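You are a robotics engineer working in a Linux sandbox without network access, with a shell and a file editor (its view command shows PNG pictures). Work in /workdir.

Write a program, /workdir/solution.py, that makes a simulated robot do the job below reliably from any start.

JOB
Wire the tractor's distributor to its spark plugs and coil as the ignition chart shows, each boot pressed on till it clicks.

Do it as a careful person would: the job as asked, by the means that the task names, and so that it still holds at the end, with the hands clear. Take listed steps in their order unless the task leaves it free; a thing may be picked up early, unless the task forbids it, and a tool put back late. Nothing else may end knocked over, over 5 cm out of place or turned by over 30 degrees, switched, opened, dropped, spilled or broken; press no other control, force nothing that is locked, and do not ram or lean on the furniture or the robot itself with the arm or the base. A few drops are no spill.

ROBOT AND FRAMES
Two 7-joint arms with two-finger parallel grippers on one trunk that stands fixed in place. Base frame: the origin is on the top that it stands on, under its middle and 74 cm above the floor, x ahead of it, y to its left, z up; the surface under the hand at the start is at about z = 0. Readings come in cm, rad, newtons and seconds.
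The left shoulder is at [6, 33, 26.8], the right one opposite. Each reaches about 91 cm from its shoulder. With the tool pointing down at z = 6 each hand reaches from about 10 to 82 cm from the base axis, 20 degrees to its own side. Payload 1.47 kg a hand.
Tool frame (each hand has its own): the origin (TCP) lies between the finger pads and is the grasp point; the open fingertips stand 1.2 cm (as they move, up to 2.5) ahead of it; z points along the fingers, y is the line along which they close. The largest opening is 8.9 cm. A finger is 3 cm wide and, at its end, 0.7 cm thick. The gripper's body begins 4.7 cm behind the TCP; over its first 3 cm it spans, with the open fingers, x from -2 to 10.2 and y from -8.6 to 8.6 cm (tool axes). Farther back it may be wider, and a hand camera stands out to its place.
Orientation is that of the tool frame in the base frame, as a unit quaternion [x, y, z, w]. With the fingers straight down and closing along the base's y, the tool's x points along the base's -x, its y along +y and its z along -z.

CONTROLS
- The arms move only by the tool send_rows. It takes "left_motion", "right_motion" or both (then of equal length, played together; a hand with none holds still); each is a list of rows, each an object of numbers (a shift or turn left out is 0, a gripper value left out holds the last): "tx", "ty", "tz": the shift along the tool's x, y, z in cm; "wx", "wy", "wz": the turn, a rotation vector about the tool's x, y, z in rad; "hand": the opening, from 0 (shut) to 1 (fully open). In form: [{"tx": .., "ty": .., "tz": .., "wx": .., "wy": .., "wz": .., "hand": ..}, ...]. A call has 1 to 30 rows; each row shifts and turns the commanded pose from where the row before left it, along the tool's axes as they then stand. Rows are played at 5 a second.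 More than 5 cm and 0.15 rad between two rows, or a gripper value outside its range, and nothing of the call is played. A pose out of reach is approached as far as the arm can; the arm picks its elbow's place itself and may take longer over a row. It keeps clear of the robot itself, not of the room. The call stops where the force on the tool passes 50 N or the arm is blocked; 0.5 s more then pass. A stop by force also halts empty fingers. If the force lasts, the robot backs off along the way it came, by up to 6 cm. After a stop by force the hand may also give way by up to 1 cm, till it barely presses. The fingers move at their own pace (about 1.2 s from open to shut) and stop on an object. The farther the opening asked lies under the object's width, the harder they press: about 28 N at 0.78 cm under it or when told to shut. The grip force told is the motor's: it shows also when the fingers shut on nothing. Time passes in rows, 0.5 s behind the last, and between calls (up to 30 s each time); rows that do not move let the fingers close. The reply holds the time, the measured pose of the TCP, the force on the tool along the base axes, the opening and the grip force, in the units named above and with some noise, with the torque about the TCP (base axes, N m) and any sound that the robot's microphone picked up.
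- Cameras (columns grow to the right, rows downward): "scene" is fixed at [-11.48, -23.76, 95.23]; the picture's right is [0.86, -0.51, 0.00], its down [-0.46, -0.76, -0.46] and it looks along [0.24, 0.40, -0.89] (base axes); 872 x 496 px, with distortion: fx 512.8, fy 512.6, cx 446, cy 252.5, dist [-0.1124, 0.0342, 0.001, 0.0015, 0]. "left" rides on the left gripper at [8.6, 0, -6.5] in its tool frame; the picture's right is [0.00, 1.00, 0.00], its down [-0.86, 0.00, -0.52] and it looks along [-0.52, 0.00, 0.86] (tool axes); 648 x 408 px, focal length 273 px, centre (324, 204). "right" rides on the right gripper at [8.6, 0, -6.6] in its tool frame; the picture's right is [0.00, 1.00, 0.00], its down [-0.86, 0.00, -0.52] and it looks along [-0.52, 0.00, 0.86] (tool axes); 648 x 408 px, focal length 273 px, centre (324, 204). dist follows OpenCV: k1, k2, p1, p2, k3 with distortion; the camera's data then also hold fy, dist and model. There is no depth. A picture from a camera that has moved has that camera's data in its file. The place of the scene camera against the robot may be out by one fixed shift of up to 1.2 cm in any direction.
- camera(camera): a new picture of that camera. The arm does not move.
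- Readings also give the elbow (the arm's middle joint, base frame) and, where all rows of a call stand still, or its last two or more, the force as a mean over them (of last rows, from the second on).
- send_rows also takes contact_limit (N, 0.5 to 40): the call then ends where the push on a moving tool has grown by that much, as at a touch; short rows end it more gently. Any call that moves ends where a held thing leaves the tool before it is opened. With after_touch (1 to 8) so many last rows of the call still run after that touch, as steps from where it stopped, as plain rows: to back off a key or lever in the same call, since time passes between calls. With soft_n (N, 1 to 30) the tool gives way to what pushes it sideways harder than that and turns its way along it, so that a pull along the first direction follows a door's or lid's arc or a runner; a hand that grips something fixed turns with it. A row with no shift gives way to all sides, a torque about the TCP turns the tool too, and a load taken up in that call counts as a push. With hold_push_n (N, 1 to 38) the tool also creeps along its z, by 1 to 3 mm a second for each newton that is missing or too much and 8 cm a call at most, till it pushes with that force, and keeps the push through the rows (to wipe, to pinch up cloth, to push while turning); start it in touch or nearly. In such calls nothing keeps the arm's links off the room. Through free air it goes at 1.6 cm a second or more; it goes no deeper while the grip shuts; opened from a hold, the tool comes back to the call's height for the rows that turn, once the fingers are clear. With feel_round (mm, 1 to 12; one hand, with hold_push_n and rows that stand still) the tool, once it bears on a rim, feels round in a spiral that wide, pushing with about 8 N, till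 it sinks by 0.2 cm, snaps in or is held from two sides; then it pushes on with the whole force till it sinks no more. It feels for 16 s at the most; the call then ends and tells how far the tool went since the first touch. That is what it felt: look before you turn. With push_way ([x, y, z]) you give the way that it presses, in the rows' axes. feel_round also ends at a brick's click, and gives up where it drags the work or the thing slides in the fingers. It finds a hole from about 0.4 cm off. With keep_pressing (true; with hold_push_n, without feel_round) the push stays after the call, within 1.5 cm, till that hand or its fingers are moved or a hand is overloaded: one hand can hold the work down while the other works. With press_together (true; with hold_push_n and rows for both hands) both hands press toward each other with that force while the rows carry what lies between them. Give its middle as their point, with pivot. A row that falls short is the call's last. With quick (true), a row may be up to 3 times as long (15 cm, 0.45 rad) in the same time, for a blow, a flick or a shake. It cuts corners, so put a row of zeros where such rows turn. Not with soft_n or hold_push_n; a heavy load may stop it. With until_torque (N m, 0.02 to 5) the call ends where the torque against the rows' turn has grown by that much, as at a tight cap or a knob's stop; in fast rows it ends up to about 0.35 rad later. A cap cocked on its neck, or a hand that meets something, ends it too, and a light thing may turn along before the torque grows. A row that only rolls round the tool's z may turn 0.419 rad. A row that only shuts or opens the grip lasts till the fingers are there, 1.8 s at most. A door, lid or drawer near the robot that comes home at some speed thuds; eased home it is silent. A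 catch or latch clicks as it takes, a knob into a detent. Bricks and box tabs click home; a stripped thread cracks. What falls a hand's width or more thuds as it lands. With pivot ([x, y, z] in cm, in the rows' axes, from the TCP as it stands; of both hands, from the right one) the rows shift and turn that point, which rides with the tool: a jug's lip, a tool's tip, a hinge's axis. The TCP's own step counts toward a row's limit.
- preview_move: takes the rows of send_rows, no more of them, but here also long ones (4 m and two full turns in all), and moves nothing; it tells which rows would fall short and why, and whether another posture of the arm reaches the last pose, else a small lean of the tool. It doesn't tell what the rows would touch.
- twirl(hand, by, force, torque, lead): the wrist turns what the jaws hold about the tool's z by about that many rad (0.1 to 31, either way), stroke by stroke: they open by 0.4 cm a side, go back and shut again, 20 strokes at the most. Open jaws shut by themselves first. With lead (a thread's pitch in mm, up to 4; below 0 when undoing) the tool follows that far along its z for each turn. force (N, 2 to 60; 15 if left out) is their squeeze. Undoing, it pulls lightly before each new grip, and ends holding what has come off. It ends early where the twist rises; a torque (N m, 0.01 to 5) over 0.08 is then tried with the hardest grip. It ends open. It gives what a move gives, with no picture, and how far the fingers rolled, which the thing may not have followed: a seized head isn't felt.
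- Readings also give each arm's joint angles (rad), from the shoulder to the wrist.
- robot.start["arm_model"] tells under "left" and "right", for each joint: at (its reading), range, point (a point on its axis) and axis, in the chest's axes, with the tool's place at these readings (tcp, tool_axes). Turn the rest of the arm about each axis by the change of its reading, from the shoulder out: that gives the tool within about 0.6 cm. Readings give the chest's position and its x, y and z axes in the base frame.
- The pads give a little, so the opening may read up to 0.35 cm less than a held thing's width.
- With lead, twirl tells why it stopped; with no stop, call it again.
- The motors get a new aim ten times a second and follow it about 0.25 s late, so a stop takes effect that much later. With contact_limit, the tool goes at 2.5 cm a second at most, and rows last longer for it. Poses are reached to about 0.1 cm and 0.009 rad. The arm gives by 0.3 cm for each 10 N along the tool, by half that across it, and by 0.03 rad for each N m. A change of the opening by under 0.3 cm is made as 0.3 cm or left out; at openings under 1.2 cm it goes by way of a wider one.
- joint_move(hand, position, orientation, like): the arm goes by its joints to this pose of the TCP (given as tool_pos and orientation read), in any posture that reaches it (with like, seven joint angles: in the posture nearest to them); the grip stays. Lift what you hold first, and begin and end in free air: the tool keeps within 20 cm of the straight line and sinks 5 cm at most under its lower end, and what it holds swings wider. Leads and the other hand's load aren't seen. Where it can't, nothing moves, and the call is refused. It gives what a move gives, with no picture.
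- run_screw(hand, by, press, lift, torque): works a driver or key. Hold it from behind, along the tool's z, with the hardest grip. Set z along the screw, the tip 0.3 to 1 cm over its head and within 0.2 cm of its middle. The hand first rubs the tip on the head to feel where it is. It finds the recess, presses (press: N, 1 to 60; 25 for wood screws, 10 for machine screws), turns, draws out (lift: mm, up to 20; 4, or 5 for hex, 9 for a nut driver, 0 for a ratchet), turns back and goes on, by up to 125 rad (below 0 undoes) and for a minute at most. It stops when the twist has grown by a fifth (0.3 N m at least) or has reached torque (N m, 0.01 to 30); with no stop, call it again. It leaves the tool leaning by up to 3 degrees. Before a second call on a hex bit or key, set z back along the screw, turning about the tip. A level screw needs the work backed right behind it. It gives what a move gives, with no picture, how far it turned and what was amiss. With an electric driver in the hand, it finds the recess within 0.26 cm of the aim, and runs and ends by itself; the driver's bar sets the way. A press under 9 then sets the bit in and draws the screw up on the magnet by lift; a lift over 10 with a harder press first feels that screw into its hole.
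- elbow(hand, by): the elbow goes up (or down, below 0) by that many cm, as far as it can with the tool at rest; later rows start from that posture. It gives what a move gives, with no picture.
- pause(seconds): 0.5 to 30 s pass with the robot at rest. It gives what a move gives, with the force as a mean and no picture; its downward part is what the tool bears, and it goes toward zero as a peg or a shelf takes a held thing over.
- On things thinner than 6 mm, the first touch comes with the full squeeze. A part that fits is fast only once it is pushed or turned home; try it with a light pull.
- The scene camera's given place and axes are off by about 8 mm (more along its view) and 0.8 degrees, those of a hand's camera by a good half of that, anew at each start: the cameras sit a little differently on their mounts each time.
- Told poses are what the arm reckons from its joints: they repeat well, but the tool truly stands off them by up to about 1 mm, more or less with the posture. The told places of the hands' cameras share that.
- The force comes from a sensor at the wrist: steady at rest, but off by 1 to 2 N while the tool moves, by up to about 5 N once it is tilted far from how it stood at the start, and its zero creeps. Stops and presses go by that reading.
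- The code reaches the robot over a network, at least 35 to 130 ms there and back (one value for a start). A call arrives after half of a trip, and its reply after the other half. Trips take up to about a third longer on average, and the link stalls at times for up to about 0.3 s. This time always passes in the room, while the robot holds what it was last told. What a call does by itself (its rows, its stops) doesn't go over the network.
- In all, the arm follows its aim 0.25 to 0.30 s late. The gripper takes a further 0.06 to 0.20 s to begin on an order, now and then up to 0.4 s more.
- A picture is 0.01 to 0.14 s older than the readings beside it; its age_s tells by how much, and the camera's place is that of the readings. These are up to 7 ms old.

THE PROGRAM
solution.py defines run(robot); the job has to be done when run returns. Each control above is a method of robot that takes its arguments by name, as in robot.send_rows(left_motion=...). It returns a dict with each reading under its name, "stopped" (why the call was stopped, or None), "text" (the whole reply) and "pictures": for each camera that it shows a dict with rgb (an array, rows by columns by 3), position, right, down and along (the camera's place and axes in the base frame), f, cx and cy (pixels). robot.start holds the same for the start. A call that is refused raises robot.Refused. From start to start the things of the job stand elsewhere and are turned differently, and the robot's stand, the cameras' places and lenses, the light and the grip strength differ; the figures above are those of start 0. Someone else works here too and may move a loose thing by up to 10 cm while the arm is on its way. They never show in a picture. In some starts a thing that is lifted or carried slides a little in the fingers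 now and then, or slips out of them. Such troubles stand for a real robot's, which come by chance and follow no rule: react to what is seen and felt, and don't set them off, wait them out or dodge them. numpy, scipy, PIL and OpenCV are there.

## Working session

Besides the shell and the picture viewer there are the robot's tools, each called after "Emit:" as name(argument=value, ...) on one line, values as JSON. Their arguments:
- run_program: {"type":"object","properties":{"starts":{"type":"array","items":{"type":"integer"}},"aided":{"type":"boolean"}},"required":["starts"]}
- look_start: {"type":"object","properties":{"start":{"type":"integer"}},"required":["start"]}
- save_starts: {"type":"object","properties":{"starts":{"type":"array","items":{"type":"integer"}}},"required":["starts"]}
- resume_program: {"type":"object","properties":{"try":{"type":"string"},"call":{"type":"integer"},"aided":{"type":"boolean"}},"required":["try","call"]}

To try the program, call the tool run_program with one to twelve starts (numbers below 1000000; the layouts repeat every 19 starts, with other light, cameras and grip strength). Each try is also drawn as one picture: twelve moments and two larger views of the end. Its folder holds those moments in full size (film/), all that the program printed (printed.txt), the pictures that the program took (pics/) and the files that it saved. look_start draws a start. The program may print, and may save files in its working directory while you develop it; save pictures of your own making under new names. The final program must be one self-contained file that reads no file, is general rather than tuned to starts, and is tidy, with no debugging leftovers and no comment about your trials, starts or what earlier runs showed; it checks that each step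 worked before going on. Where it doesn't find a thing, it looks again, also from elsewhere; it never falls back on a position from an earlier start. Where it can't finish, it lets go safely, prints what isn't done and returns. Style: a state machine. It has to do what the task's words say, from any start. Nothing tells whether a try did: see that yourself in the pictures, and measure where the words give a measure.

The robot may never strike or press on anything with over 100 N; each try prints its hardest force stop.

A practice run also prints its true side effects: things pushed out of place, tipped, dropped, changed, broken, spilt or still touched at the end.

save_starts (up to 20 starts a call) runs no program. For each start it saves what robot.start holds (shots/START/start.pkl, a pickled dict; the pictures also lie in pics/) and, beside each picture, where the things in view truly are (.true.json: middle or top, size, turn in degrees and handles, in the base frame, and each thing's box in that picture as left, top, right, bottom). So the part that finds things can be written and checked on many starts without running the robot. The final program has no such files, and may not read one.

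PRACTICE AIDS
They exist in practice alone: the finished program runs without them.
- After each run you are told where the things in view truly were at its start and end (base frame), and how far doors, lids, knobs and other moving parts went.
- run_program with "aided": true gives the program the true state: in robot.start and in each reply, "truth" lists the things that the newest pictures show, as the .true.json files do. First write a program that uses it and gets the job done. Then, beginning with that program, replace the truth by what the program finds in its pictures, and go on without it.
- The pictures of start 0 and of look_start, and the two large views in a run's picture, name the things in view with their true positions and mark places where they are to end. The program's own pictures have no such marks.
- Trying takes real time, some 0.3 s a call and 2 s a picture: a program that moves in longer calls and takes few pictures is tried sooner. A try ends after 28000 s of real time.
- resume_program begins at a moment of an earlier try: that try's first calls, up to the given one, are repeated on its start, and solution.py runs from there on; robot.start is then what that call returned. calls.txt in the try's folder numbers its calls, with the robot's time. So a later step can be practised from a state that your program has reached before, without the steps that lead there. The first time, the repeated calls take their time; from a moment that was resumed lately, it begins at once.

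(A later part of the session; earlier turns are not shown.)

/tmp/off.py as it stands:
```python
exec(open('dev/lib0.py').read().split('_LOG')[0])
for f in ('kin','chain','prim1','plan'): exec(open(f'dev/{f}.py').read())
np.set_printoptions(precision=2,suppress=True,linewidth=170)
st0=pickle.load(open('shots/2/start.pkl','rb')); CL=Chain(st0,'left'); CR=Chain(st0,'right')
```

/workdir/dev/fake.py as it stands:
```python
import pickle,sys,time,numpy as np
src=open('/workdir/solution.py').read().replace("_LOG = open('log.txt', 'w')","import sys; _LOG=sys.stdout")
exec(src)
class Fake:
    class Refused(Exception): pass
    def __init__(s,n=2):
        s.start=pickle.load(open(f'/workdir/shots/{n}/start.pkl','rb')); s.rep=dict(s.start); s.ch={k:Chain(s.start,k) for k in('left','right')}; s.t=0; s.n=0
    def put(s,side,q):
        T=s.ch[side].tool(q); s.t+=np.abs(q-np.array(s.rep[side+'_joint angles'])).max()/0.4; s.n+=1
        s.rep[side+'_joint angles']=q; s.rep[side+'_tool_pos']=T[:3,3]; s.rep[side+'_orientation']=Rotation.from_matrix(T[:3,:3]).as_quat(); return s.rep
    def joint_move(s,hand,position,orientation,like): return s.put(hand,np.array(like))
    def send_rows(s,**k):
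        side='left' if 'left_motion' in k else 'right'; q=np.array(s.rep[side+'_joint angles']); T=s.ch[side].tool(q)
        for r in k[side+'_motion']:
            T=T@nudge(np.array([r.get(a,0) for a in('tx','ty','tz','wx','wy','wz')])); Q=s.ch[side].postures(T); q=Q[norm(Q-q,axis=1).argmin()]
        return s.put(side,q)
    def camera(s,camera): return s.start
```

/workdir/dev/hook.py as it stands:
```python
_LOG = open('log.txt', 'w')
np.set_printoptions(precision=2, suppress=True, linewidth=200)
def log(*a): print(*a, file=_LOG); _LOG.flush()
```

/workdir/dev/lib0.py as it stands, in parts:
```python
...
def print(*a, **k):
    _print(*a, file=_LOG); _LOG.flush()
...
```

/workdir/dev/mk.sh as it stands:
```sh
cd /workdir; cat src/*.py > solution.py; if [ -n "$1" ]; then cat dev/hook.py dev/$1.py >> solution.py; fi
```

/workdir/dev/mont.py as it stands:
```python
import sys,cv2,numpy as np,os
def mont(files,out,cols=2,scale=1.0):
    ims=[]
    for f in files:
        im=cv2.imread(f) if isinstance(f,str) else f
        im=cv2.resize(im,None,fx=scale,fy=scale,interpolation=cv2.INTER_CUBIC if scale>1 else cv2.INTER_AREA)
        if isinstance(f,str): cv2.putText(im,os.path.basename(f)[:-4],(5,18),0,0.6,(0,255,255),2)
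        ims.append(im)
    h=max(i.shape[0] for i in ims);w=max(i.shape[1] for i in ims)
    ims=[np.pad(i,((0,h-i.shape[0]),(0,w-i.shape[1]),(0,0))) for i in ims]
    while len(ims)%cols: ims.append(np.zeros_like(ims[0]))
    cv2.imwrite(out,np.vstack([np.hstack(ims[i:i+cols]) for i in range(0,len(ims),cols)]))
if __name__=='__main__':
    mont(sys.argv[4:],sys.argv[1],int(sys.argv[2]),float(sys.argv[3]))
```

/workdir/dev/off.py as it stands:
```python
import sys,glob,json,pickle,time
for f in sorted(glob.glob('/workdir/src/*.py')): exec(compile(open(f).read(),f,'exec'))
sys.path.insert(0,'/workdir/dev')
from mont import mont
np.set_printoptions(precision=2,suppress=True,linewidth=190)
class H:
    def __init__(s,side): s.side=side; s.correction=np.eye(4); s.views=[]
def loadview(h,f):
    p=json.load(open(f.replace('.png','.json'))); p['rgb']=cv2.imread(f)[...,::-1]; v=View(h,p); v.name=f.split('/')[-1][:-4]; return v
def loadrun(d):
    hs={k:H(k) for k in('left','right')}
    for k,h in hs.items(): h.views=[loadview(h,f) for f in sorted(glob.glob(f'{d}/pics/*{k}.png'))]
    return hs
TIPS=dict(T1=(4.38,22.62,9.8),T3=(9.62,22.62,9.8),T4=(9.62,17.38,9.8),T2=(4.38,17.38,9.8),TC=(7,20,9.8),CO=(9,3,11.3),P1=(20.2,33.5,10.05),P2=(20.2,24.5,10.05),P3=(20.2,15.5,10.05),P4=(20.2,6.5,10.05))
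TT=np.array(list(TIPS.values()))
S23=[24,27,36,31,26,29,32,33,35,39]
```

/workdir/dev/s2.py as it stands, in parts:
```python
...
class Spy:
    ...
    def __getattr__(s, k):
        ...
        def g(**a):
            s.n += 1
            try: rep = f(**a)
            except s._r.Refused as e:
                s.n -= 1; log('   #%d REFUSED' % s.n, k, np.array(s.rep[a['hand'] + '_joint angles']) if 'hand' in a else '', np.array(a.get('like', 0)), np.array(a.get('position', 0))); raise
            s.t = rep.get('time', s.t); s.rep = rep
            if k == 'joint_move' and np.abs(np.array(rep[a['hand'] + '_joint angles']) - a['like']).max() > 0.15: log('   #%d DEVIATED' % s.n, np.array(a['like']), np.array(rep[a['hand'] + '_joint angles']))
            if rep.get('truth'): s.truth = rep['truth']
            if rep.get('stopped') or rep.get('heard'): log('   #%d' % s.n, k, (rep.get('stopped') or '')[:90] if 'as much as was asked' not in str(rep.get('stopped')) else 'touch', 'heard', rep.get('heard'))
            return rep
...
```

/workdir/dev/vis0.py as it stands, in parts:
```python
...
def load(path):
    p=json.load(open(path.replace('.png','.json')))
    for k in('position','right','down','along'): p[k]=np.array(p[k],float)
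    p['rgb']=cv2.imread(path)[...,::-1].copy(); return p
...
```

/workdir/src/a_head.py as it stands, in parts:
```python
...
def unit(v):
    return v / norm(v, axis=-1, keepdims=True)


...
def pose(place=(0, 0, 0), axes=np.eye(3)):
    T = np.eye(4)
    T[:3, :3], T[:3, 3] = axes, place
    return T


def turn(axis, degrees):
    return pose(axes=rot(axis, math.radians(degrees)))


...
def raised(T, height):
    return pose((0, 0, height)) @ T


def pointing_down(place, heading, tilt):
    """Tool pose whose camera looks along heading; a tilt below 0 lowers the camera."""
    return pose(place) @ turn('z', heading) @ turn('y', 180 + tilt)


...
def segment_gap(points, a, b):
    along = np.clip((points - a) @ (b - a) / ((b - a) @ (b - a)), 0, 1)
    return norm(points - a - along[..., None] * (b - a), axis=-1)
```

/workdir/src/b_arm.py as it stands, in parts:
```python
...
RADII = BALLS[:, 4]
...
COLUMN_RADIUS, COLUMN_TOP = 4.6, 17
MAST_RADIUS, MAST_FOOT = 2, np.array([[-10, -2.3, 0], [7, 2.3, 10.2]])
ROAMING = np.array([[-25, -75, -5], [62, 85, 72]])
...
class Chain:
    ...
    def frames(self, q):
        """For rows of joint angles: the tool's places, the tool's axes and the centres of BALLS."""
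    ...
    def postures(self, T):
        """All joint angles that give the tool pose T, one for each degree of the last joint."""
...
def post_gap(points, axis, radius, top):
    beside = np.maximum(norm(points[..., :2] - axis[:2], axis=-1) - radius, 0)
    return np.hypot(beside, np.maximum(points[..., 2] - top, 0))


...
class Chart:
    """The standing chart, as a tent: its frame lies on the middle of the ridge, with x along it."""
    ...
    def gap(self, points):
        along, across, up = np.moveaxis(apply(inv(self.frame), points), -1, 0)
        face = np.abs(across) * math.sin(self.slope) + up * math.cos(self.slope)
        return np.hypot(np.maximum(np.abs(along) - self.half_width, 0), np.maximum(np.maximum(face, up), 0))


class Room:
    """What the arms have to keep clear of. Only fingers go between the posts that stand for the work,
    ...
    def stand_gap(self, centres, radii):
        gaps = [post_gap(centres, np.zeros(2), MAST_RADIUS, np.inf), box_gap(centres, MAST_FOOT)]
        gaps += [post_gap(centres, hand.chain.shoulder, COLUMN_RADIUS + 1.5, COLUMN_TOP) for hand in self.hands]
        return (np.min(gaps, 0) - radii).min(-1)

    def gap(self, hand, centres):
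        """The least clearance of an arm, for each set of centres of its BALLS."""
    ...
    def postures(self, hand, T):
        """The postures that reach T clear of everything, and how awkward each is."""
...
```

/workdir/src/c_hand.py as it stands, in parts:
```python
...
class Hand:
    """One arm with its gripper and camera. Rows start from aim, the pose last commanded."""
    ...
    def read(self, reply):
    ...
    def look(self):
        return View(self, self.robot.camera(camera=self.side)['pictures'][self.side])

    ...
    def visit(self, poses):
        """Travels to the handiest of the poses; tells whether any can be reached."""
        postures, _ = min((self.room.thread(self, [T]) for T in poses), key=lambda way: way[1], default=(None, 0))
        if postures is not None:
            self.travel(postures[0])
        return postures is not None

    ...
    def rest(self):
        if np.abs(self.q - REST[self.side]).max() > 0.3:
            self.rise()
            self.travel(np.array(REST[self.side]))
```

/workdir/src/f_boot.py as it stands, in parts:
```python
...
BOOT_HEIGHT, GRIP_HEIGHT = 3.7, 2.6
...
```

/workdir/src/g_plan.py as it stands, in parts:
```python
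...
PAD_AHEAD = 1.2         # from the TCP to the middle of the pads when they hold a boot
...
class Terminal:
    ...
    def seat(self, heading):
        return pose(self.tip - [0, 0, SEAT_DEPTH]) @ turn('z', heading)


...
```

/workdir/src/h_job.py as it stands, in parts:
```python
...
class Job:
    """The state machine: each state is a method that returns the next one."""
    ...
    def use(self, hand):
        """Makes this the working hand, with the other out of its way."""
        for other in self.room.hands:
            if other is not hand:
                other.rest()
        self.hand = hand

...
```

```bash
cd /workdir && ls runs/027_start45/film runs/027_start45/pics | tr '\n' ' ' | cut -c1-900; echo; grep -h "push\|seated\|plan\|REFUSED\|DEVI" runs/027_start45/log.txt | cut -c1-250
```

```text
runs/027_start45/film: 00_0s.png 01_27s.png 02_49s.png 03_77s.png 04_101s.png 05_128s.png 06_168s.png 07_209s.png 08_262s.png 09_331s.png 10_409s.png 11_504s.png  runs/027_start45/pics: 000_left.json 000_left.png 000_right.json 000_right.png 000_scene.json 000_scene.png 005_right.json 005_right.png 007_right.json 007_right.png 009_right.json 009_right.png 012_right.json 012_right.png 014_right.json 014_right.png 020_left.json 020_left.png 022_left.json 022_left.png 025_left.json 025_left.png 027_left.json 027_left.png 029_left.json 029_left.png 032_left.json 032_left.png 034_left.json 034_left.png 036_left.json 036_left.png 039_left.json 039_left.png 041_left.json 041_left.png 044_left.json 044_left.png 050_right.json 050_right.png 053_right.json 053_right.png 055_right.json 055_right.png 058_right.json 058_right.png 061_right.json 061_right.png 067_right.json 067_right.png 073_right.jso

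   #52 REFUSED joint_move [ 1.81 -0.94  0.01  2.66 -0.23  1.56 -1.47] [ 1.82 -0.61  0.37  2.7  -0.09  1.2  -0.99] [ -3.84 -10.07  17.74]
     plan right away tilt 0 lean 0 outlet -51 psi 0..-51 mid [19. -7. 16.]
   #71 DEVIATED [ 2.22 -0.14 -0.97  2.33 -0.15  0.9  -0.9 ] [ 2.06 -0.12 -0.82  2.33 -0.11  0.9  -0.94]
     push True 1.81:0,-1,1 1.80:1,-1,4 1.69:0,-4,9 1.62:-0,-5,13 1.17:0,-3,9 1.12:-0,-5,13 1.09:-1,-5,17 1.04:-1,-8,22 0.97:-2,-7,26 0.55:-2,-4,21 0.55:1,4,6 w 1.76
     seated [0.81] [0.05 0.   0.13] [0.21 0.72 0.24]
     plan right toward tilt 15 lean 0 outlet -60 psi -4..120 mid [20.  5. 19.]
     push True 1.72:1,0,0 1.72:1,-1,4 1.69:2,-3,8 1.56:1,-3,11 1.14:1,-1,7 1.11:1,-2,10 1.07:2,-4,15 1.00:2,-6,18 0.95:3,-7,22 0.77:0,-3,19 0.54:2,-5,22 0.54:1,-0,11 w 1.76
     seated [0.74] [ 0.04 -0.06  0.13] [0.97 0.01 2.38]
     plan left away tilt 0 lean 0 outlet 68 psi -1..68 mid [29. 39. 16.]
   #140 DEVIATED [ 0.73  0.03 -2.62  2.26 -2.74 -1.29 -2.36] [ 0.45  0.04 -2.36  2.26 -2.73 -1.3  -2.39]
     push True 2.00:0,-0,0 1.92:2,2,6 1.78:2,2,8 1.44:3,2,6 1.27:1,4,11 1.23:-0,1,16 1.18:-2,2,21 1.08:-1,4,25 0.69:-3,1,21 0.69:0,-2,3 w 1.76
     seated [0.51] [0.08 0.09 0.12] [0.27 1.11 1.03]
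     plan left away tilt 25 lean 0 outlet 75 psi -102..-285 mid [28. 27. 19.]
     push True 1.88:0,0,1 1.86:3,3,6 1.77:1,3,9 1.35:2,2,7 1.26:-0,3,11 1.15:2,4,16 1.06:2,6,21 1.01:1,8,26 0.62:1,4,21 0.62:1,-4,1 w 1.76
     seated [0.86] [0.03 0.14 0.15] [-0.09 -1.46  6.58]
     plan left away tilt 0 lean 0 outlet 65 psi -1..65 mid [25. 41. 16.]
     push True 1.91:1,-0,0 1.90:3,1,5 1.76:2,1,10 1.45:2,0,6 1.30:2,1,10 1.24:-1,0,15 1.16:-0,3,21 1.08:-2,3,25 0.72:-3,1,20 0.72:0,-2,5 w 1.76
     seated [0.7] [0.1  0.   0.22] [ 0.38  0.61 -0.62]
     plan left toward tilt 15 lean 0 outlet -45 psi 69..135 mid [23. 24. 19.]
     push True 2.09:-0,-0,1 2.04:1,3,5 1.84:-1,4,6 1.79:0,7,13 1.64:-2,7,15 1.22:-2,5,10 1.19:0,5,14 1.09:-0,8,20 1.03:-0,10,24 0.87:-1,5,21 0.63:-0,6,23 0.63:1,-2,8 w 1.76
     seated [0.81] [0.03 0.06 0.21] [ 0.2  -1.37  4.19]
     plan left toward tilt 15 lean 0 outlet 63 psi 179..243 mid [18. 45. 16.]
     push True 1.68:1,1,-0 1.67:-1,0,5 1.57:-2,1,7 1.19:-1,3,6 1.12:-2,1,9 1.02:-4,0,14 0.93:-6,-0,18 0.66:-2,-1,15 0.66:3,0,6 w 1.76
     seated [0.74] [-0.04 -0.02  0.23] [0.17 0.43 2.82]
     plan left away tilt 25 lean 0 outlet 45 psi -131..-315 mid [25. 32. 19.]
     push True 1.93:1,-0,0 1.91:5,1,7 1.80:7,2,12 1.40:4,0,6 1.29:2,2,10 1.21:5,3,16 1.12:4,6,21 1.07:5,5,26 0.72:3,3,22 0.72:-1,-4,1 w 1.76
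     seated [0.68] [-0.03 -0.1  -0.17] [ 0.21  3.72 24.95]
     plan right toward tilt 15 lean 0 outlet -38 psi 179..142 mid [11. -3. 17.]
   #360 REFUSED joint_move [ 2.04 -0.35  0.16  2.6  -0.56  0.58 -1.1 ] [ 1.45 -0.64  0.22  2.73 -2.27 -0.5  -1.76] [-9.53 -3.97 21.72]
   #361 REFUSED joint_move [ 1.77 -0.49  0.16  2.66 -1.44  0.04 -1.41] [ 1.45 -0.64  0.22  2.73 -2.27 -0.5  -1.76] [-9.53 -3.97 21.72]
   #361 REFUSED joint_move [ 1.77 -0.49  0.16  2.66 -1.44  0.04 -1.41] [ 1.61 -0.56  0.19  2.69 -1.86 -0.23 -1.59] [-14.15   2.52  26.22]
   #361 REFUSED joint_move [ 1.77 -0.49  0.16  2.66 -1.44  0.04 -1.41] [ 1.69 -0.53  0.18  2.68 -1.65 -0.09 -1.5 ] [-15.04   4.98  27.63]
   #361 REFUSED joint_move [ 1.77 -0.49  0.16  2.66 -1.44  0.04 -1.41] [ 1.82 -0.77 -0.25  2.84 -1.65 -0.51 -1.45] [-13.38  -1.99  34.49]
   #361 REFUSED joint_move [ 1.77 -0.49  0.16  2.66 -1.44  0.04 -1.41] [ 1.79 -0.63 -0.05  2.75 -1.55 -0.23 -1.43] [-13.97   3.29  31.18]
     push True 1.63:0,0,0 1.62:0,-1,5 1.57:-0,-2,8 1.15:0,-3,6 1.09:-0,-3,10 1.01:-0,-4,13 0.92:0,-3,17 0.55:-0,-1,15 0.55:1,1,5 w 1.76
     seated [0.84] [ 0.24 -0.25  0.25] [ 0.32  0.27 -3.81]
   #391 DEVIATED [ 0.55 -0.07 -0.49  2.33 -2.73 -0.9  -1.77] [ 0.39 -0.07 -0.33  2.33 -2.72 -0.9  -1.78]
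     plan right toward tilt 25 lean 0 outlet -90 psi -43..90 mid [20.  9. 19.]
     push True 1.66:0,-1,0 1.64:0,-2,4 1.52:1,-4,8 1.14:2,-2,5 1.05:2,-5,9 1.00:2,-4,12 0.93:2,-5,16 0.83:2,-7,20 0.43:1,-4,16 0.43:-0,2,4 w 1.76
     seated [0.52] [ 0.05  0.11 -0.04] [0.52 2.53 2.33]
```

View /workdir/runs/027_start45/film.png

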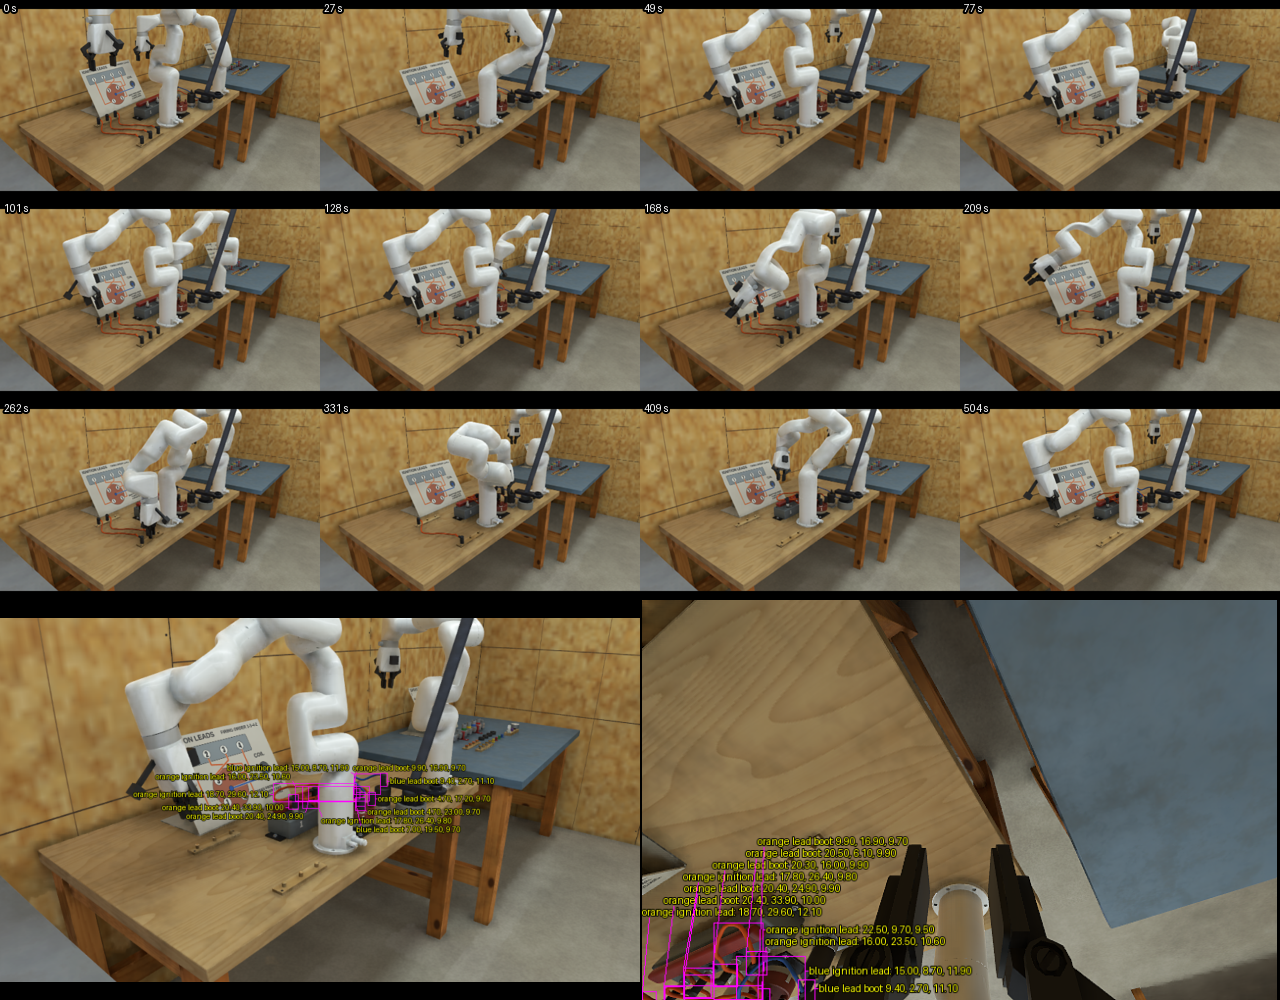

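```bash
cd /workdir && cat > /tmp/t14.py <<'E'
exec(open('/workdir/dev/off.py').read())
def ray(j,u,v):
    K=np.array([[j['f'],0,j['cx']],[0,j.get('fy',j['f']),j['cy']],[0,0,1]])
    x=cv2.undistortPoints(np.array([[[u,v]]],float),K,np.array(j['dist']))[0,0]
    return unit(x[0]*np.array(j['right'])+x[1]*np.array(j['down'])+np.array(j['along']))
ims=[]
for n in (0,5,7,3):
    f=glob.glob(f'/workdir/shots/{n}/pics/*scene.png')[0]; j=json.load(open(f.replace('.png','.json'))); print(n,j['position'])
    im=cv2.imread(f)
    K=np.array([[j['f'],0,j['cx']],[0,j.get('fy',j['f']),j['cy']],[0,0,1]])
    for lean,col in ((0,(0,255,0)),(-0.18,(0,0,255)),(-0.27,(255,255,0))):
        P=np.array([[lean*(z-8),0,z] for z in range(10,75,5)],float)-j['position']
        L=P@np.array([j['right'],j['down'],j['along']]).T
        for p in cv2.projectPoints(L,np.zeros(3),np.zeros(3),K,np.array(j['dist']))[0][:,0]:
            if abs(p).max()<2000: cv2.circle(im,tuple(int(x) for x in p),3,col,-1)
    ims.append(cv2.resize(im,(700,398)))
cv2.imwrite('/workdir/v/a.png',np.vstack([np.hstack(ims[:2]),np.hstack(ims[2:])]))
fs=sorted(glob.glob('/workdir/runs/027_start45/pics/*left.png'))[-2:]+sorted(glob.glob('/workdir/runs/027_start45/pics/*right.png'))[-2:]
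ims=[cv2.imread(f) for f in fs]; print(fs)
cv2.imwrite('/workdir/v/b.png',np.vstack([np.hstack(ims[:2]),np.hstack(ims[2:])]))
E
python3 /tmp/t14.py
```

```text
0 [-11.48, -23.76, 95.23]
5 [-9.93, 2.17, 76.16]
7 [-52.21, 94.19, 42.66]
3 [-90.87, 148.05, 75.32]
['/workdir/runs/027_start45/pics/377_left.png', '/workdir/runs/027_start45/pics/391_left.png', '/workdir/runs/027_start45/pics/463_right.png', '/workdir/runs/027_start45/pics/477_right.png']
```

View /workdir/v/a.png

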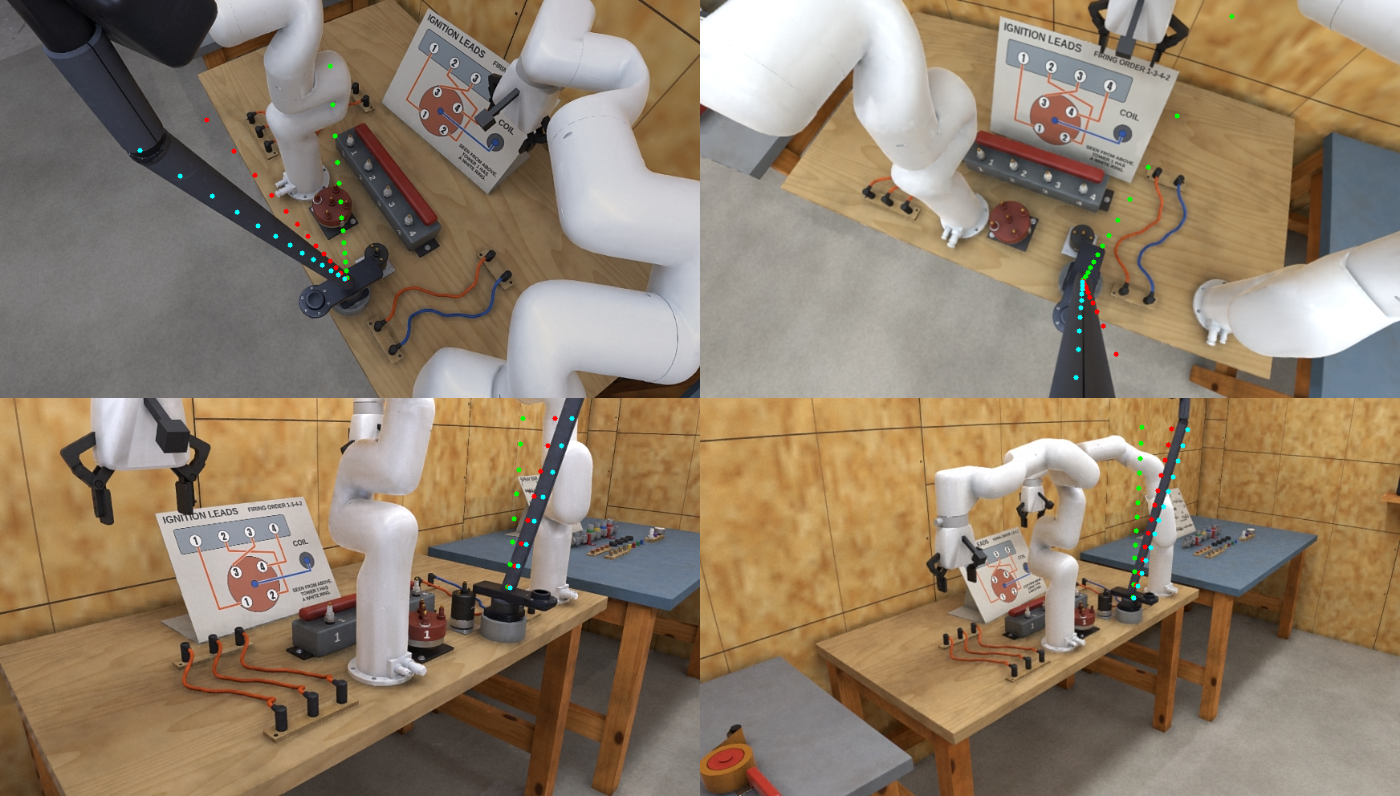

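View /workdir/v/b.png

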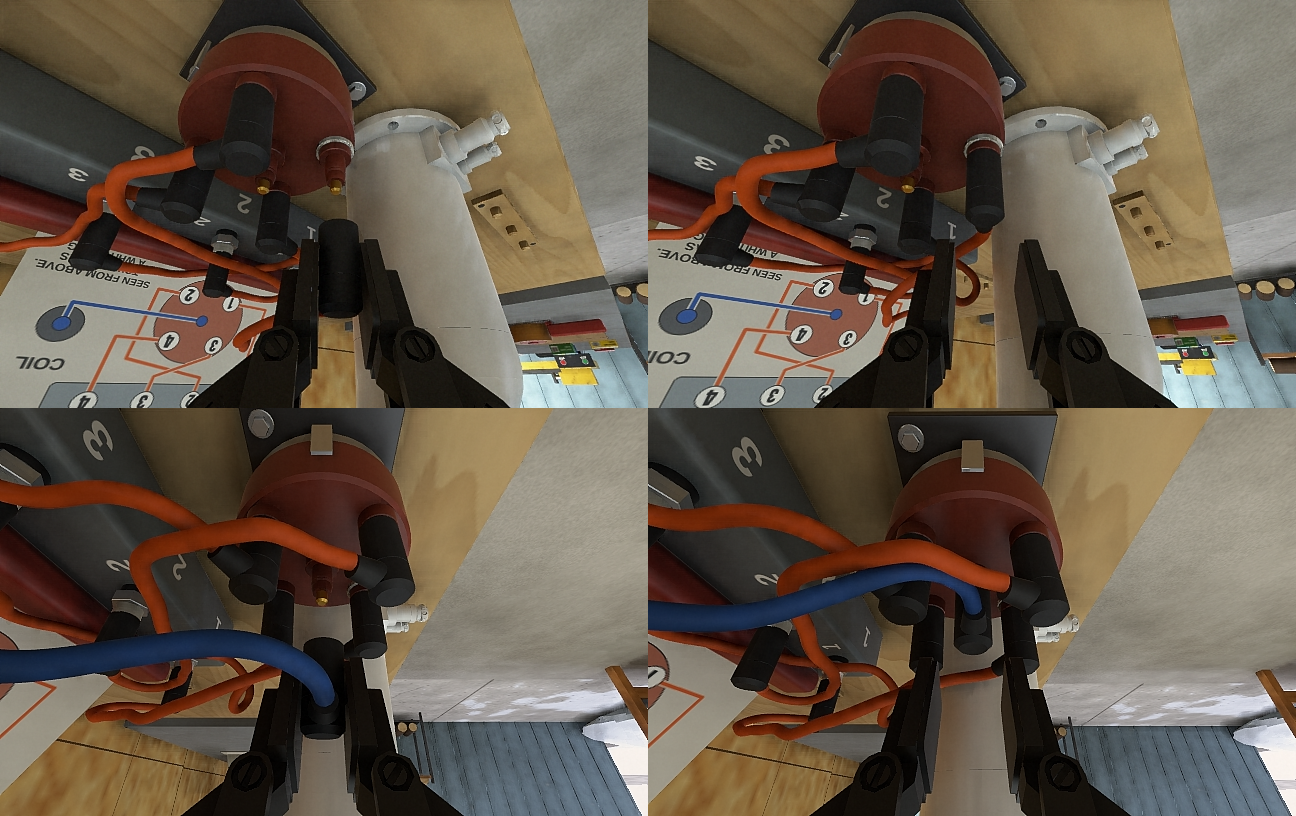

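```bash
cd /workdir && python3 - <<'E'
p='src/b_arm.py'; s=open(p).read()
s=s.replace("MAST_RADIUS, MAST_FOOT = 2, np.array([[-10, -2.3, 0], [7, 2.3, 10.2]])","MAST, MAST_RADIUS = np.array([[0, 0, 9], [-19, 0, 85]]), 3\nMAST_FOOT = np.array([[-10, -2.3, 0], [7, 2.3, 10.2]])")
s=s.replace("post_gap(centres, np.zeros(2), MAST_RADIUS, np.inf)","segment_gap(centres, *MAST) - MAST_RADIUS")
open(p,'w').write(s)
p='dev/s2.py'; s=open(p).read()
s=s.replace("s.t = rep.get('time', s.t); s.rep = rep","s.t = rep.get('time', s.t); s.rep = {**s.rep, **rep}")
open(p,'w').write(s)
E
cat > /tmp/t15.py <<'E'
exec(open('/workdir/dev/fake.py').read())
f=Fake(2); room=Room(); room.hands=[Hand(f,s,room) for s in('left','right')]
H={h.side:h for h in room.hands}
ok=[];bad=[]
for s in (2,4,9):
    for side,q0,q,got,oq,msg in pickle.load(open(f'/workdir/runs/026_start{s}/rec.pkl','rb')):
        c=H[side].chain.frames(got if got is not None else q)[2][0]; g=(segment_gap(c,*MAST)-RADII)[5:]
        (ok if got is not None else bad).append((round(g.min(),1),int(g.argmin()+5),round(c[g.argmin()+5,2])))
print(sorted(ok)[:25]); print(sorted(set(bad))[:12])
for q in ([ 1.82,-0.61,0.37,2.7,-0.09,1.2,-0.99],[ 1.45,-0.64,0.22,2.73,-2.27,-0.5,-1.76],[ 1.77,-0.49,0.16,2.66,-1.44,0.04,-1.41],[ 1.79,-0.63,-0.05,2.75,-1.55,-0.23,-1.43]):
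    c=H['right'].chain.frames(np.array(q))[2][0]; g=(segment_gap(c,*MAST)-RADII)[5:]; print(g.min(),g.argmin()+5)
E
cat > dev/s4.py <<'E'
DEBUG=0
def shots(room, left, right, tag=''):
    for h, o, P in ((right, left, [((19, 24, 30), 135, 0), ((22, 27, 24), 170, 15), ((12, 18, 26), 90, 0)]), (left, right, [((22, 38, 26), 230, 10)])):
        o.rest()
        for p, psi, tilt in P:
            try:
                if h.visit([pointing_down(p, psi, tilt)]): h.look()
            except Trouble as e: log(e)
    for h in room.hands: h.rest()
def run(robot):
    room = Room(); room.hands = left, right = [Hand(robot, s, room) for s in ('left', 'right')]
    room.chart = Chart(pose((50.9, 32.2, 13.3)) @ turn('z', -88) @ pose((0, 5.7, 14.2)), 22, math.radians(60)); room.floor = 17
    shots(room, left, right)
E
sh dev/mk.sh s4; python3 /tmp/t15.py; tail -2 runs/027_start45/calls.txt
```

```text
[(np.float64(2.2), 19, 43), (np.float64(2.8), 19, 35), (np.float64(3.2), 11, 42), (np.float64(3.2), 11, 44), (np.float64(3.4), 11, 48), (np.float64(3.9), 21, 23), (np.float64(4.3), 18, 36), (np.float64(4.6), 21, 24), (np.float64(4.7), 10, 50), (np.float64(4.7), 16, 34), (np.float64(4.8), 13, 26), (np.float64(4.8), 19, 24), (np.float64(4.8), 21, 18), (np.float64(4.8), 21, 29), (np.float64(5.3), 18, 27), (np.float64(5.3), 19, 24), (np.float64(5.4), 8, 50), (np.float64(5.4), 11, 45), (np.float64(5.9), 6, 44), (np.float64(6.0), 6, 43), (np.float64(6.3), 19, 29), (np.float64(6.4), 6, 44), (np.float64(6.4), 17, 27), (np.float64(6.5), 11, 31), (np.float64(6.5), 11, 54)]
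[(np.float64(-0.5), 19, 28), (np.float64(0.3), 14, 31), (np.float64(2.4), 11, 32), (np.float64(2.5), 5, 37), (np.float64(2.8), 10, 38), (np.float64(5.4), 11, 40), (np.float64(9.2), 10, 46), (np.float64(10.3), 6, 46), (np.float64(10.5), 10, 44), (np.float64(11.0), 10, 43), (np.float64(11.4), 11, 45), (np.float64(12.2), 6, 36)]
3.9099371064989823 16
1.3946848202319262 17
0.7180525044778738 15
-0.21737913958943533 17
429 501.8 s joint_move
430 503.8 s joint_move
```

Emit:
resume_program(try="runs/027_start45", call=430, aided=true)

```text
start 45: the program crashed; ended at 507 s after 0 calls; force stops 0; side effects: ht lead is still touched; picture: runs/028_start45/film.png
truly, at the start (base frame, cm): orange ignition lead middle [17.5, 59.0, 1.5]; orange lead boot middle [2.0, 59.0, 2.7], turned 0.0 degrees; orange lead boot middle [33.0, 59.0, 2.7], turned 180.0 degrees; orange ignition lead middle [17.5, 53.0, 1.5]; orange lead boot middle [2.0, 53.0, 2.7], turned 0.0 degrees; orange lead boot middle [33.0, 53.0, 2.7], turned 180.0 degrees; orange ignition lead middle [17.5, 47.0, 1.5]; orange lead boot middle [2.0, 47.0, 2.7], turned 0.0 degrees; orange lead boot middle [33.0, 47.0, 2.7], turned 180.0 degrees; orange ignition lead middle [17.5, -10.0, 1.5]; orange lead boot middle [33.0, -10.0, 2.7], turned -180.0 degrees; blue ignition lead middle [17.5, -16.0, 1.5]; blue lead boot middle [2.0, -16.0, 2.7], turned 0.0 degrees; blue lead boot middle [33.0, -16.0, 2.7], turned -180.0 degrees; ignition chart middle [50.9, 32.2, 13.3], turned -88.0 degrees
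truly, at the end (base frame, cm): orange ignition lead middle [18.7, 29.7, 12.0]; orange lead boot middle [20.4, 33.9, 10.0], turned 63.0 degrees; orange lead boot middle [4.7, 23.0, 10.0], turned 51.0 degrees; orange ignition lead middle [16.0, 23.4, 10.6]; orange lead boot middle [20.4, 24.9, 9.9], turned 68.0 degrees; orange lead boot middle [4.7, 17.2, 9.7], turned -33.0 degrees; orange ignition lead middle [17.6, 26.5, 10.0]; orange lead boot middle [20.2, 16.1, 10.5], turned 79.0 degrees; orange lead boot middle [9.7, 23.1, 9.7], turned 78.0 degrees; orange ignition lead middle [22.5, 9.9, 8.9]; orange lead boot middle [20.5, 6.1, 9.9], turned -51.0 degrees; orange lead boot middle [9.9, 16.9, 9.7], turned -56.0 degrees; blue ignition lead middle [15.0, 8.6, 11.8]; blue lead boot middle [9.4, 2.7, 11.1], turned -35.0 degrees; blue lead boot middle [7.0, 19.5, 9.7], turned -91.0 degrees
Traceback (most recent call last):
  File "solution.py", line 1215, in run
    room = Room(); room.hands = left, right = [Hand(robot, s, room) for s in ('left', 'right')]
                                               ~~~~^^^^^^^^^^^^^^^^
  File "solution.py", line 320, in __init__
    self.mount = inv(self.tool) @ View(self, robot.start['pictures'][side]).told
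                                             ~~~~~~~~~~~~~~~~~~~~~~~^^^^^^
KeyError: 'left'
```

```bash
cd /workdir && sed -i 's/\[-19, 0, 85\]\]), 3$/[-19, 0, 85]]), 3.7/' src/b_arm.py && cat >> dev/hook.py <<'E'
def prime(robot):
    """after a resume: give robot.start both hands' pictures and readings"""
    pics = {s: robot.camera(camera=s)['pictures'][s] for s in ('left', 'right')}
    rep = robot.pause(seconds=0.5)
    robot.start.update({k: v for k, v in rep.items() if k != 'pictures'}); robot.start['pictures'] = pics
    if 'arm_model' not in robot.start: log('no arm model', list(robot.start))
E
sed -i 's/^    room = Room(); room.hands = left, right/    prime(robot); room = Room(); room.hands = left, right/' dev/s4.py; sh dev/mk.sh s4
```

```text
(no output)
```

Emit:
resume_program(try="runs/027_start45", call=430, aided=true)

```text
start 45: the program ran to its end; ended at 526 s after 11 calls; force stops 0; side effects: ht lead is still touched; picture: runs/029_start45/film.png
truly, at the start (base frame, cm): orange ignition lead middle [17.5, 59.0, 1.5]; orange lead boot middle [2.0, 59.0, 2.7], turned 0.0 degrees; orange lead boot middle [33.0, 59.0, 2.7], turned 180.0 degrees; orange ignition lead middle [17.5, 53.0, 1.5]; orange lead boot middle [2.0, 53.0, 2.7], turned 0.0 degrees; orange lead boot middle [33.0, 53.0, 2.7], turned 180.0 degrees; orange ignition lead middle [17.5, 47.0, 1.5]; orange lead boot middle [2.0, 47.0, 2.7], turned 0.0 degrees; orange lead boot middle [33.0, 47.0, 2.7], turned 180.0 degrees; orange ignition lead middle [17.5, -10.0, 1.5]; orange lead boot middle [33.0, -10.0, 2.7], turned -180.0 degrees; blue ignition lead middle [17.5, -16.0, 1.5]; blue lead boot middle [2.0, -16.0, 2.7], turned 0.0 degrees;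 blue lead boot middle [33.0, -16.0, 2.7], turned -180.0 degrees; ignition chart middle [50.9, 32.2, 13.3], turned -88.0 degrees
truly, at the end (base frame, cm): orange ignition lead middle [18.7, 29.7, 12.0]; orange lead boot middle [20.4, 33.9, 10.0], turned 63.0 degrees; orange lead boot middle [4.7, 23.0, 10.0], turned 51.0 degrees; orange ignition lead middle [16.0, 23.4, 10.6]; orange lead boot middle [20.4, 24.9, 9.9], turned 68.0 degrees; orange lead boot middle [4.7, 17.2, 9.7], turned -33.0 degrees; orange ignition lead middle [17.6, 26.5, 10.0]; orange lead boot middle [20.2, 16.1, 10.5], turned 79.0 degrees; orange lead boot middle [9.7, 23.1, 9.7], turned 78.0 degrees; orange ignition lead middle [22.5, 9.9, 8.9]; orange lead boot middle [20.5, 6.1, 9.9], turned -51.0 degrees; orange lead boot middle [9.9, 16.9, 9.7], turned -56.0 degrees; blue ignition lead middle [15.0, 8.6, 11.8]; blue lead boot middle [9.4, 2.7, 11.1], turned -35.0 degrees; blue lead boot middle [7.0, 19.5, 9.7], turned -91.0 degrees
```

```bash
cd /workdir && cat > dev/m4.py <<'E'
import sys,glob,cv2,numpy as np
fs=sorted(f for f in glob.glob(sys.argv[1]+'/pics/*.png') if 'scene' not in f)[-4:] if len(sys.argv)==2 else sys.argv[1:]
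ims=[cv2.resize(cv2.imread(f),(648,408)) for f in fs]
while len(ims)%2: ims.append(ims[0]*0)
cv2.imwrite('/workdir/v/a.png',np.vstack([np.hstack(ims[i:i+2]) for i in range(0,len(ims),2)])); print(fs)
E
python3 dev/m4.py runs/029_start45
```

```text
['runs/029_start45/pics/478_left.png', 'runs/029_start45/pics/479_right.png', 'runs/029_start45/pics/483_right.png', 'runs/029_start45/pics/487_left.png']
```

View /workdir/v/a.png

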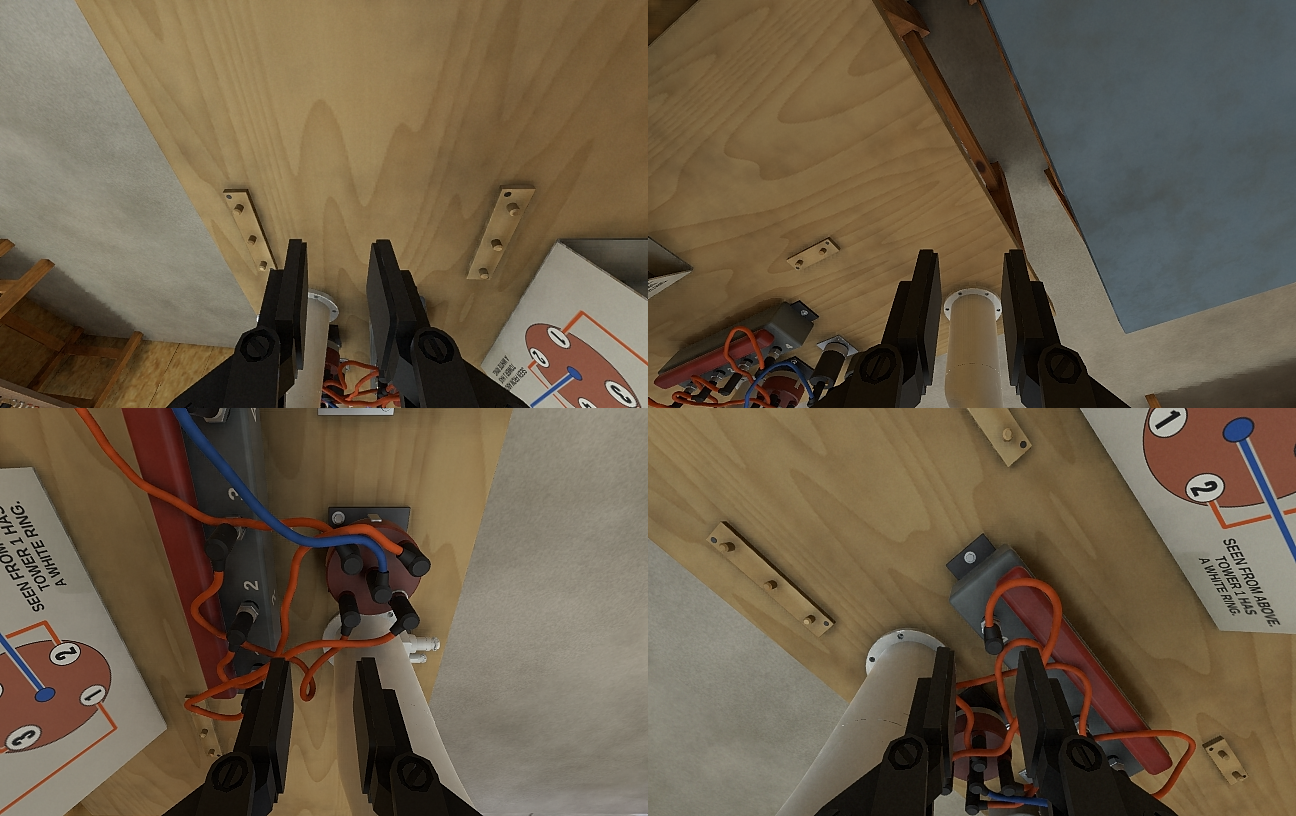

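```bash
cd /workdir && sh dev/mk.sh s0 && cat > /tmp/t16.py <<'E'
exec(open('/workdir/dev/fake.py').read())
def chart(x,y,yaw): return Chart(pose((x,y,13.3))@turn('z',yaw)@pose((0,5.7,14.2)),21.5,math.radians(60))
TI=dict(T1=(4.38,22.62,9.8),T3=(9.62,22.62,9.8),T4=(9.62,17.38,9.8),T2=(4.38,17.38,9.8),TC=(7,20,9.8),CO=(9,3,11.3),P1=(20.2,33.5,10.05),P2=(20.2,24.5,10.05),P3=(20.2,15.5,10.05),P4=(20.2,6.5,10.05))
f=Fake(2); job=Job(f); room=job.room; room.chart=chart(39.9,16.2,-93); room.floor=16.3
T={k:Terminal(k,np.array(v)) for k,v in TI.items()}
room.posts=[(T[k].tip,7,9.5) for k in('P1','P2','P3','P4')]+[(T['TC'].tip,5,11.6),(T['CO'].tip,2.5,13.1)]
job.use(room.hands[0]); h=job.hand
print('psi   ',' '.join('%4d'%p for p in range(0,210,10)))
for k in('T1','T3','T2'):
    for tilt in (-15,-25,-35):
        out=[]
        for psi in range(0,210,10):
            g=9
            for up in (0,4.5):
                G=raised(T[k].seat(psi)@pointing_down((0,0,GRIP_HEIGHT),0,tilt)@pose((0,0,-PAD_AHEAD)),up)
                Q=h.chain.postures(G); g=min(g,room.gap(h,h.chain.frames(Q)[2]).max() if len(Q) else -9)
            out.append(g)
        print(k,tilt,' '.join('%4.1f'%g for g in out))
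E
python3 /tmp/t16.py; grep -h "push\|held\|seated\|plan\|find_boot" runs/027_start46/log.txt | tail -9 | cut -c1-220;  grep -h "held\|plan\|find_boot" runs/027_start50/log.txt | tail -5 | cut -c1-220; head -14 runs/027_start50/log.txt | grep tower;  head -14 runs/027_start46/log.txt | grep tower
```

```text
psi       0   10   20   30   40   50   60   70   80   90  100  110  120  130  140  150  160  170  180  190  200
T1 -15 -1.4 -0.8 -0.1  0.7  1.0  1.1  1.1  1.3  1.3  1.3  1.2  0.7  1.1  0.9  0.1 -0.6 -1.3 -1.9 -2.2 -2.5 -2.9
T1 -25 -0.9 -0.1  0.8  1.6  2.1  2.2  2.3  2.3  2.3  2.3  2.3  2.2  2.2  1.8  1.0  0.1 -0.7 -1.5 -2.2 -2.3 -3.1
T1 -35 -0.3  0.6  1.6  2.2  2.4  2.4  1.7  1.6  2.5  2.5  2.5  2.5  2.3  1.0  0.6  0.6 -0.1 -1.1 -1.9 -2.3 -2.9
T3 -15 -2.4 -2.0 -1.5 -0.9 -0.2  0.5  1.3  1.5  1.6  1.8  1.8  1.8  1.8  1.8  1.9  1.5  1.2  0.4 -0.3 -1.0 -1.5
T3 -25 -2.2 -1.7 -1.1 -0.3  0.5  1.4  2.2  2.6  2.7  2.8  2.8  2.7  2.6  2.6  2.6  2.6  2.1  1.2  0.4 -0.4 -1.2
T3 -35 -2.2 -1.5 -0.7  0.3  1.2  2.1  2.3  2.5  2.5  2.5  1.9  0.7  0.6  0.6  0.6  0.6  0.6  0.6  0.6  0.1 -0.8
T2 -15  3.4  3.4  3.4  3.5  3.6  3.1  2.0  1.5  1.8  2.7  1.8  1.6  2.1  3.3  3.4  3.4  3.4  3.4  3.0  2.4  1.9
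T2 -25  3.0  3.1  3.3  3.5  2.3  1.3  1.0  0.7  0.9  1.7  0.2 -0.2  0.7  2.5  2.7  2.6  2.6  2.6  2.6  2.4  1.5
T2 -35  2.7  2.9  3.2  1.8 -0.5 -2.3 -3.2 -2.4 -0.5  1.0 -0.1 -0.6  0.5  1.0  0.6  0.6  0.6  0.6  0.6  0.6  0.6
     held change [0.01 0.03 0.05] [-0. -1.  1.] centre [ 2.   53.14  5.81] true ([2.0, 53.0, 5.7], 0.0, 1)
     held change [ 0.01  0.02 -0.01] [-0. -0. -1.] centre [20.45 25.01 14.33] true ([20.4, 25.0, 14.2], 65.0, 1)
     push True 1.93:0,0,1 1.89:-1,1,5 1.78:-1,1,9 1.33:-2,1,7 1.28:-2,1,11 1.23:-3,2,16 1.12:-4,2,22 1.09:-4,1,25 0.69:-4,0,22 0.69:0,-2,3 w 1.76
     seated [0.73] [0.01 0.07 0.16] [-0.23  1.27 -1.05]
     find_boot 2 ('[33.58 53.01  0.95] yaw -113 lean [-4. 10.]', array([33.24, 52.88,  2.88]), 'true', ([33.2, 52.8, 2.9], -112.0, 11))
     plan left toward tilt 15 lean 0 outlet -45 psi 67..135 mid [23. 25. 19.]
     find_boot 3 ('[33.58 53.01  0.92] yaw -113 lean [-5. 10.]', array([33.23, 52.89,  2.85]), 'true', ([33.2, 52.8, 2.9], -112.0, 11))
     held change [-0.   -0.04  0.11] [-0.  2.  6.] centre [33.32 52.9   5.95] true ([33.2, 52.8, 5.9], -112.0, 11)
     held change [ 0.01 -0.02 -0.  ] [-0.  1.  3.] centre [ 4.95 17.17 14.14] true ([4.9, 17.0, 14.1], -45.0, 0)
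     find_boot 2 ('[33.52 46.94  0.99] yaw -102 lean [-5.  2.]', array([33.24, 46.53,  2.89]), 'true', ([33.3, 46.5, 2.8], -101.0, 6))
     plan left away tilt 25 lean 0 outlet 75 psi -102..-285 mid [24. 30. 19.]
     find_boot 3 ('[33.57 46.87  0.99] yaw -103 lean [-6.  3.]', array([33.27, 46.5 ,  2.9 ]), 'true', ([33.3, 46.5, 2.8], -101.0, 6))
     held change [ 0.01 -0.01  0.05] [-0. -1. -2.] centre [33.33 46.59  5.91] true ([33.3, 46.5, 5.7], -102.0, 5)
     held change [ 0.03  0.01 -0.09] [-0. -3. -1.] centre [ 9.98 23.13 14.2 ] true ([9.8, 23.1, 14.1], 77.0, 2)
      tower 4 [ 9.69 17.41  9.95]
      tower 3 [ 9.69 22.61  9.93]
      tower 2 [ 4.46 17.41  9.94]
      tower 1 [ 4.45 22.62  9.9 ]
      the centre tower [ 7.08 20.01  9.94]
      tower 4 [ 9.65 17.43  9.81]
      tower 3 [ 9.65 22.64  9.77]
      tower 2 [ 4.44 17.42  9.8 ]
      tower 1 [ 4.41 22.65  9.73]
      the centre tower [ 7.04 20.03  9.83]
```

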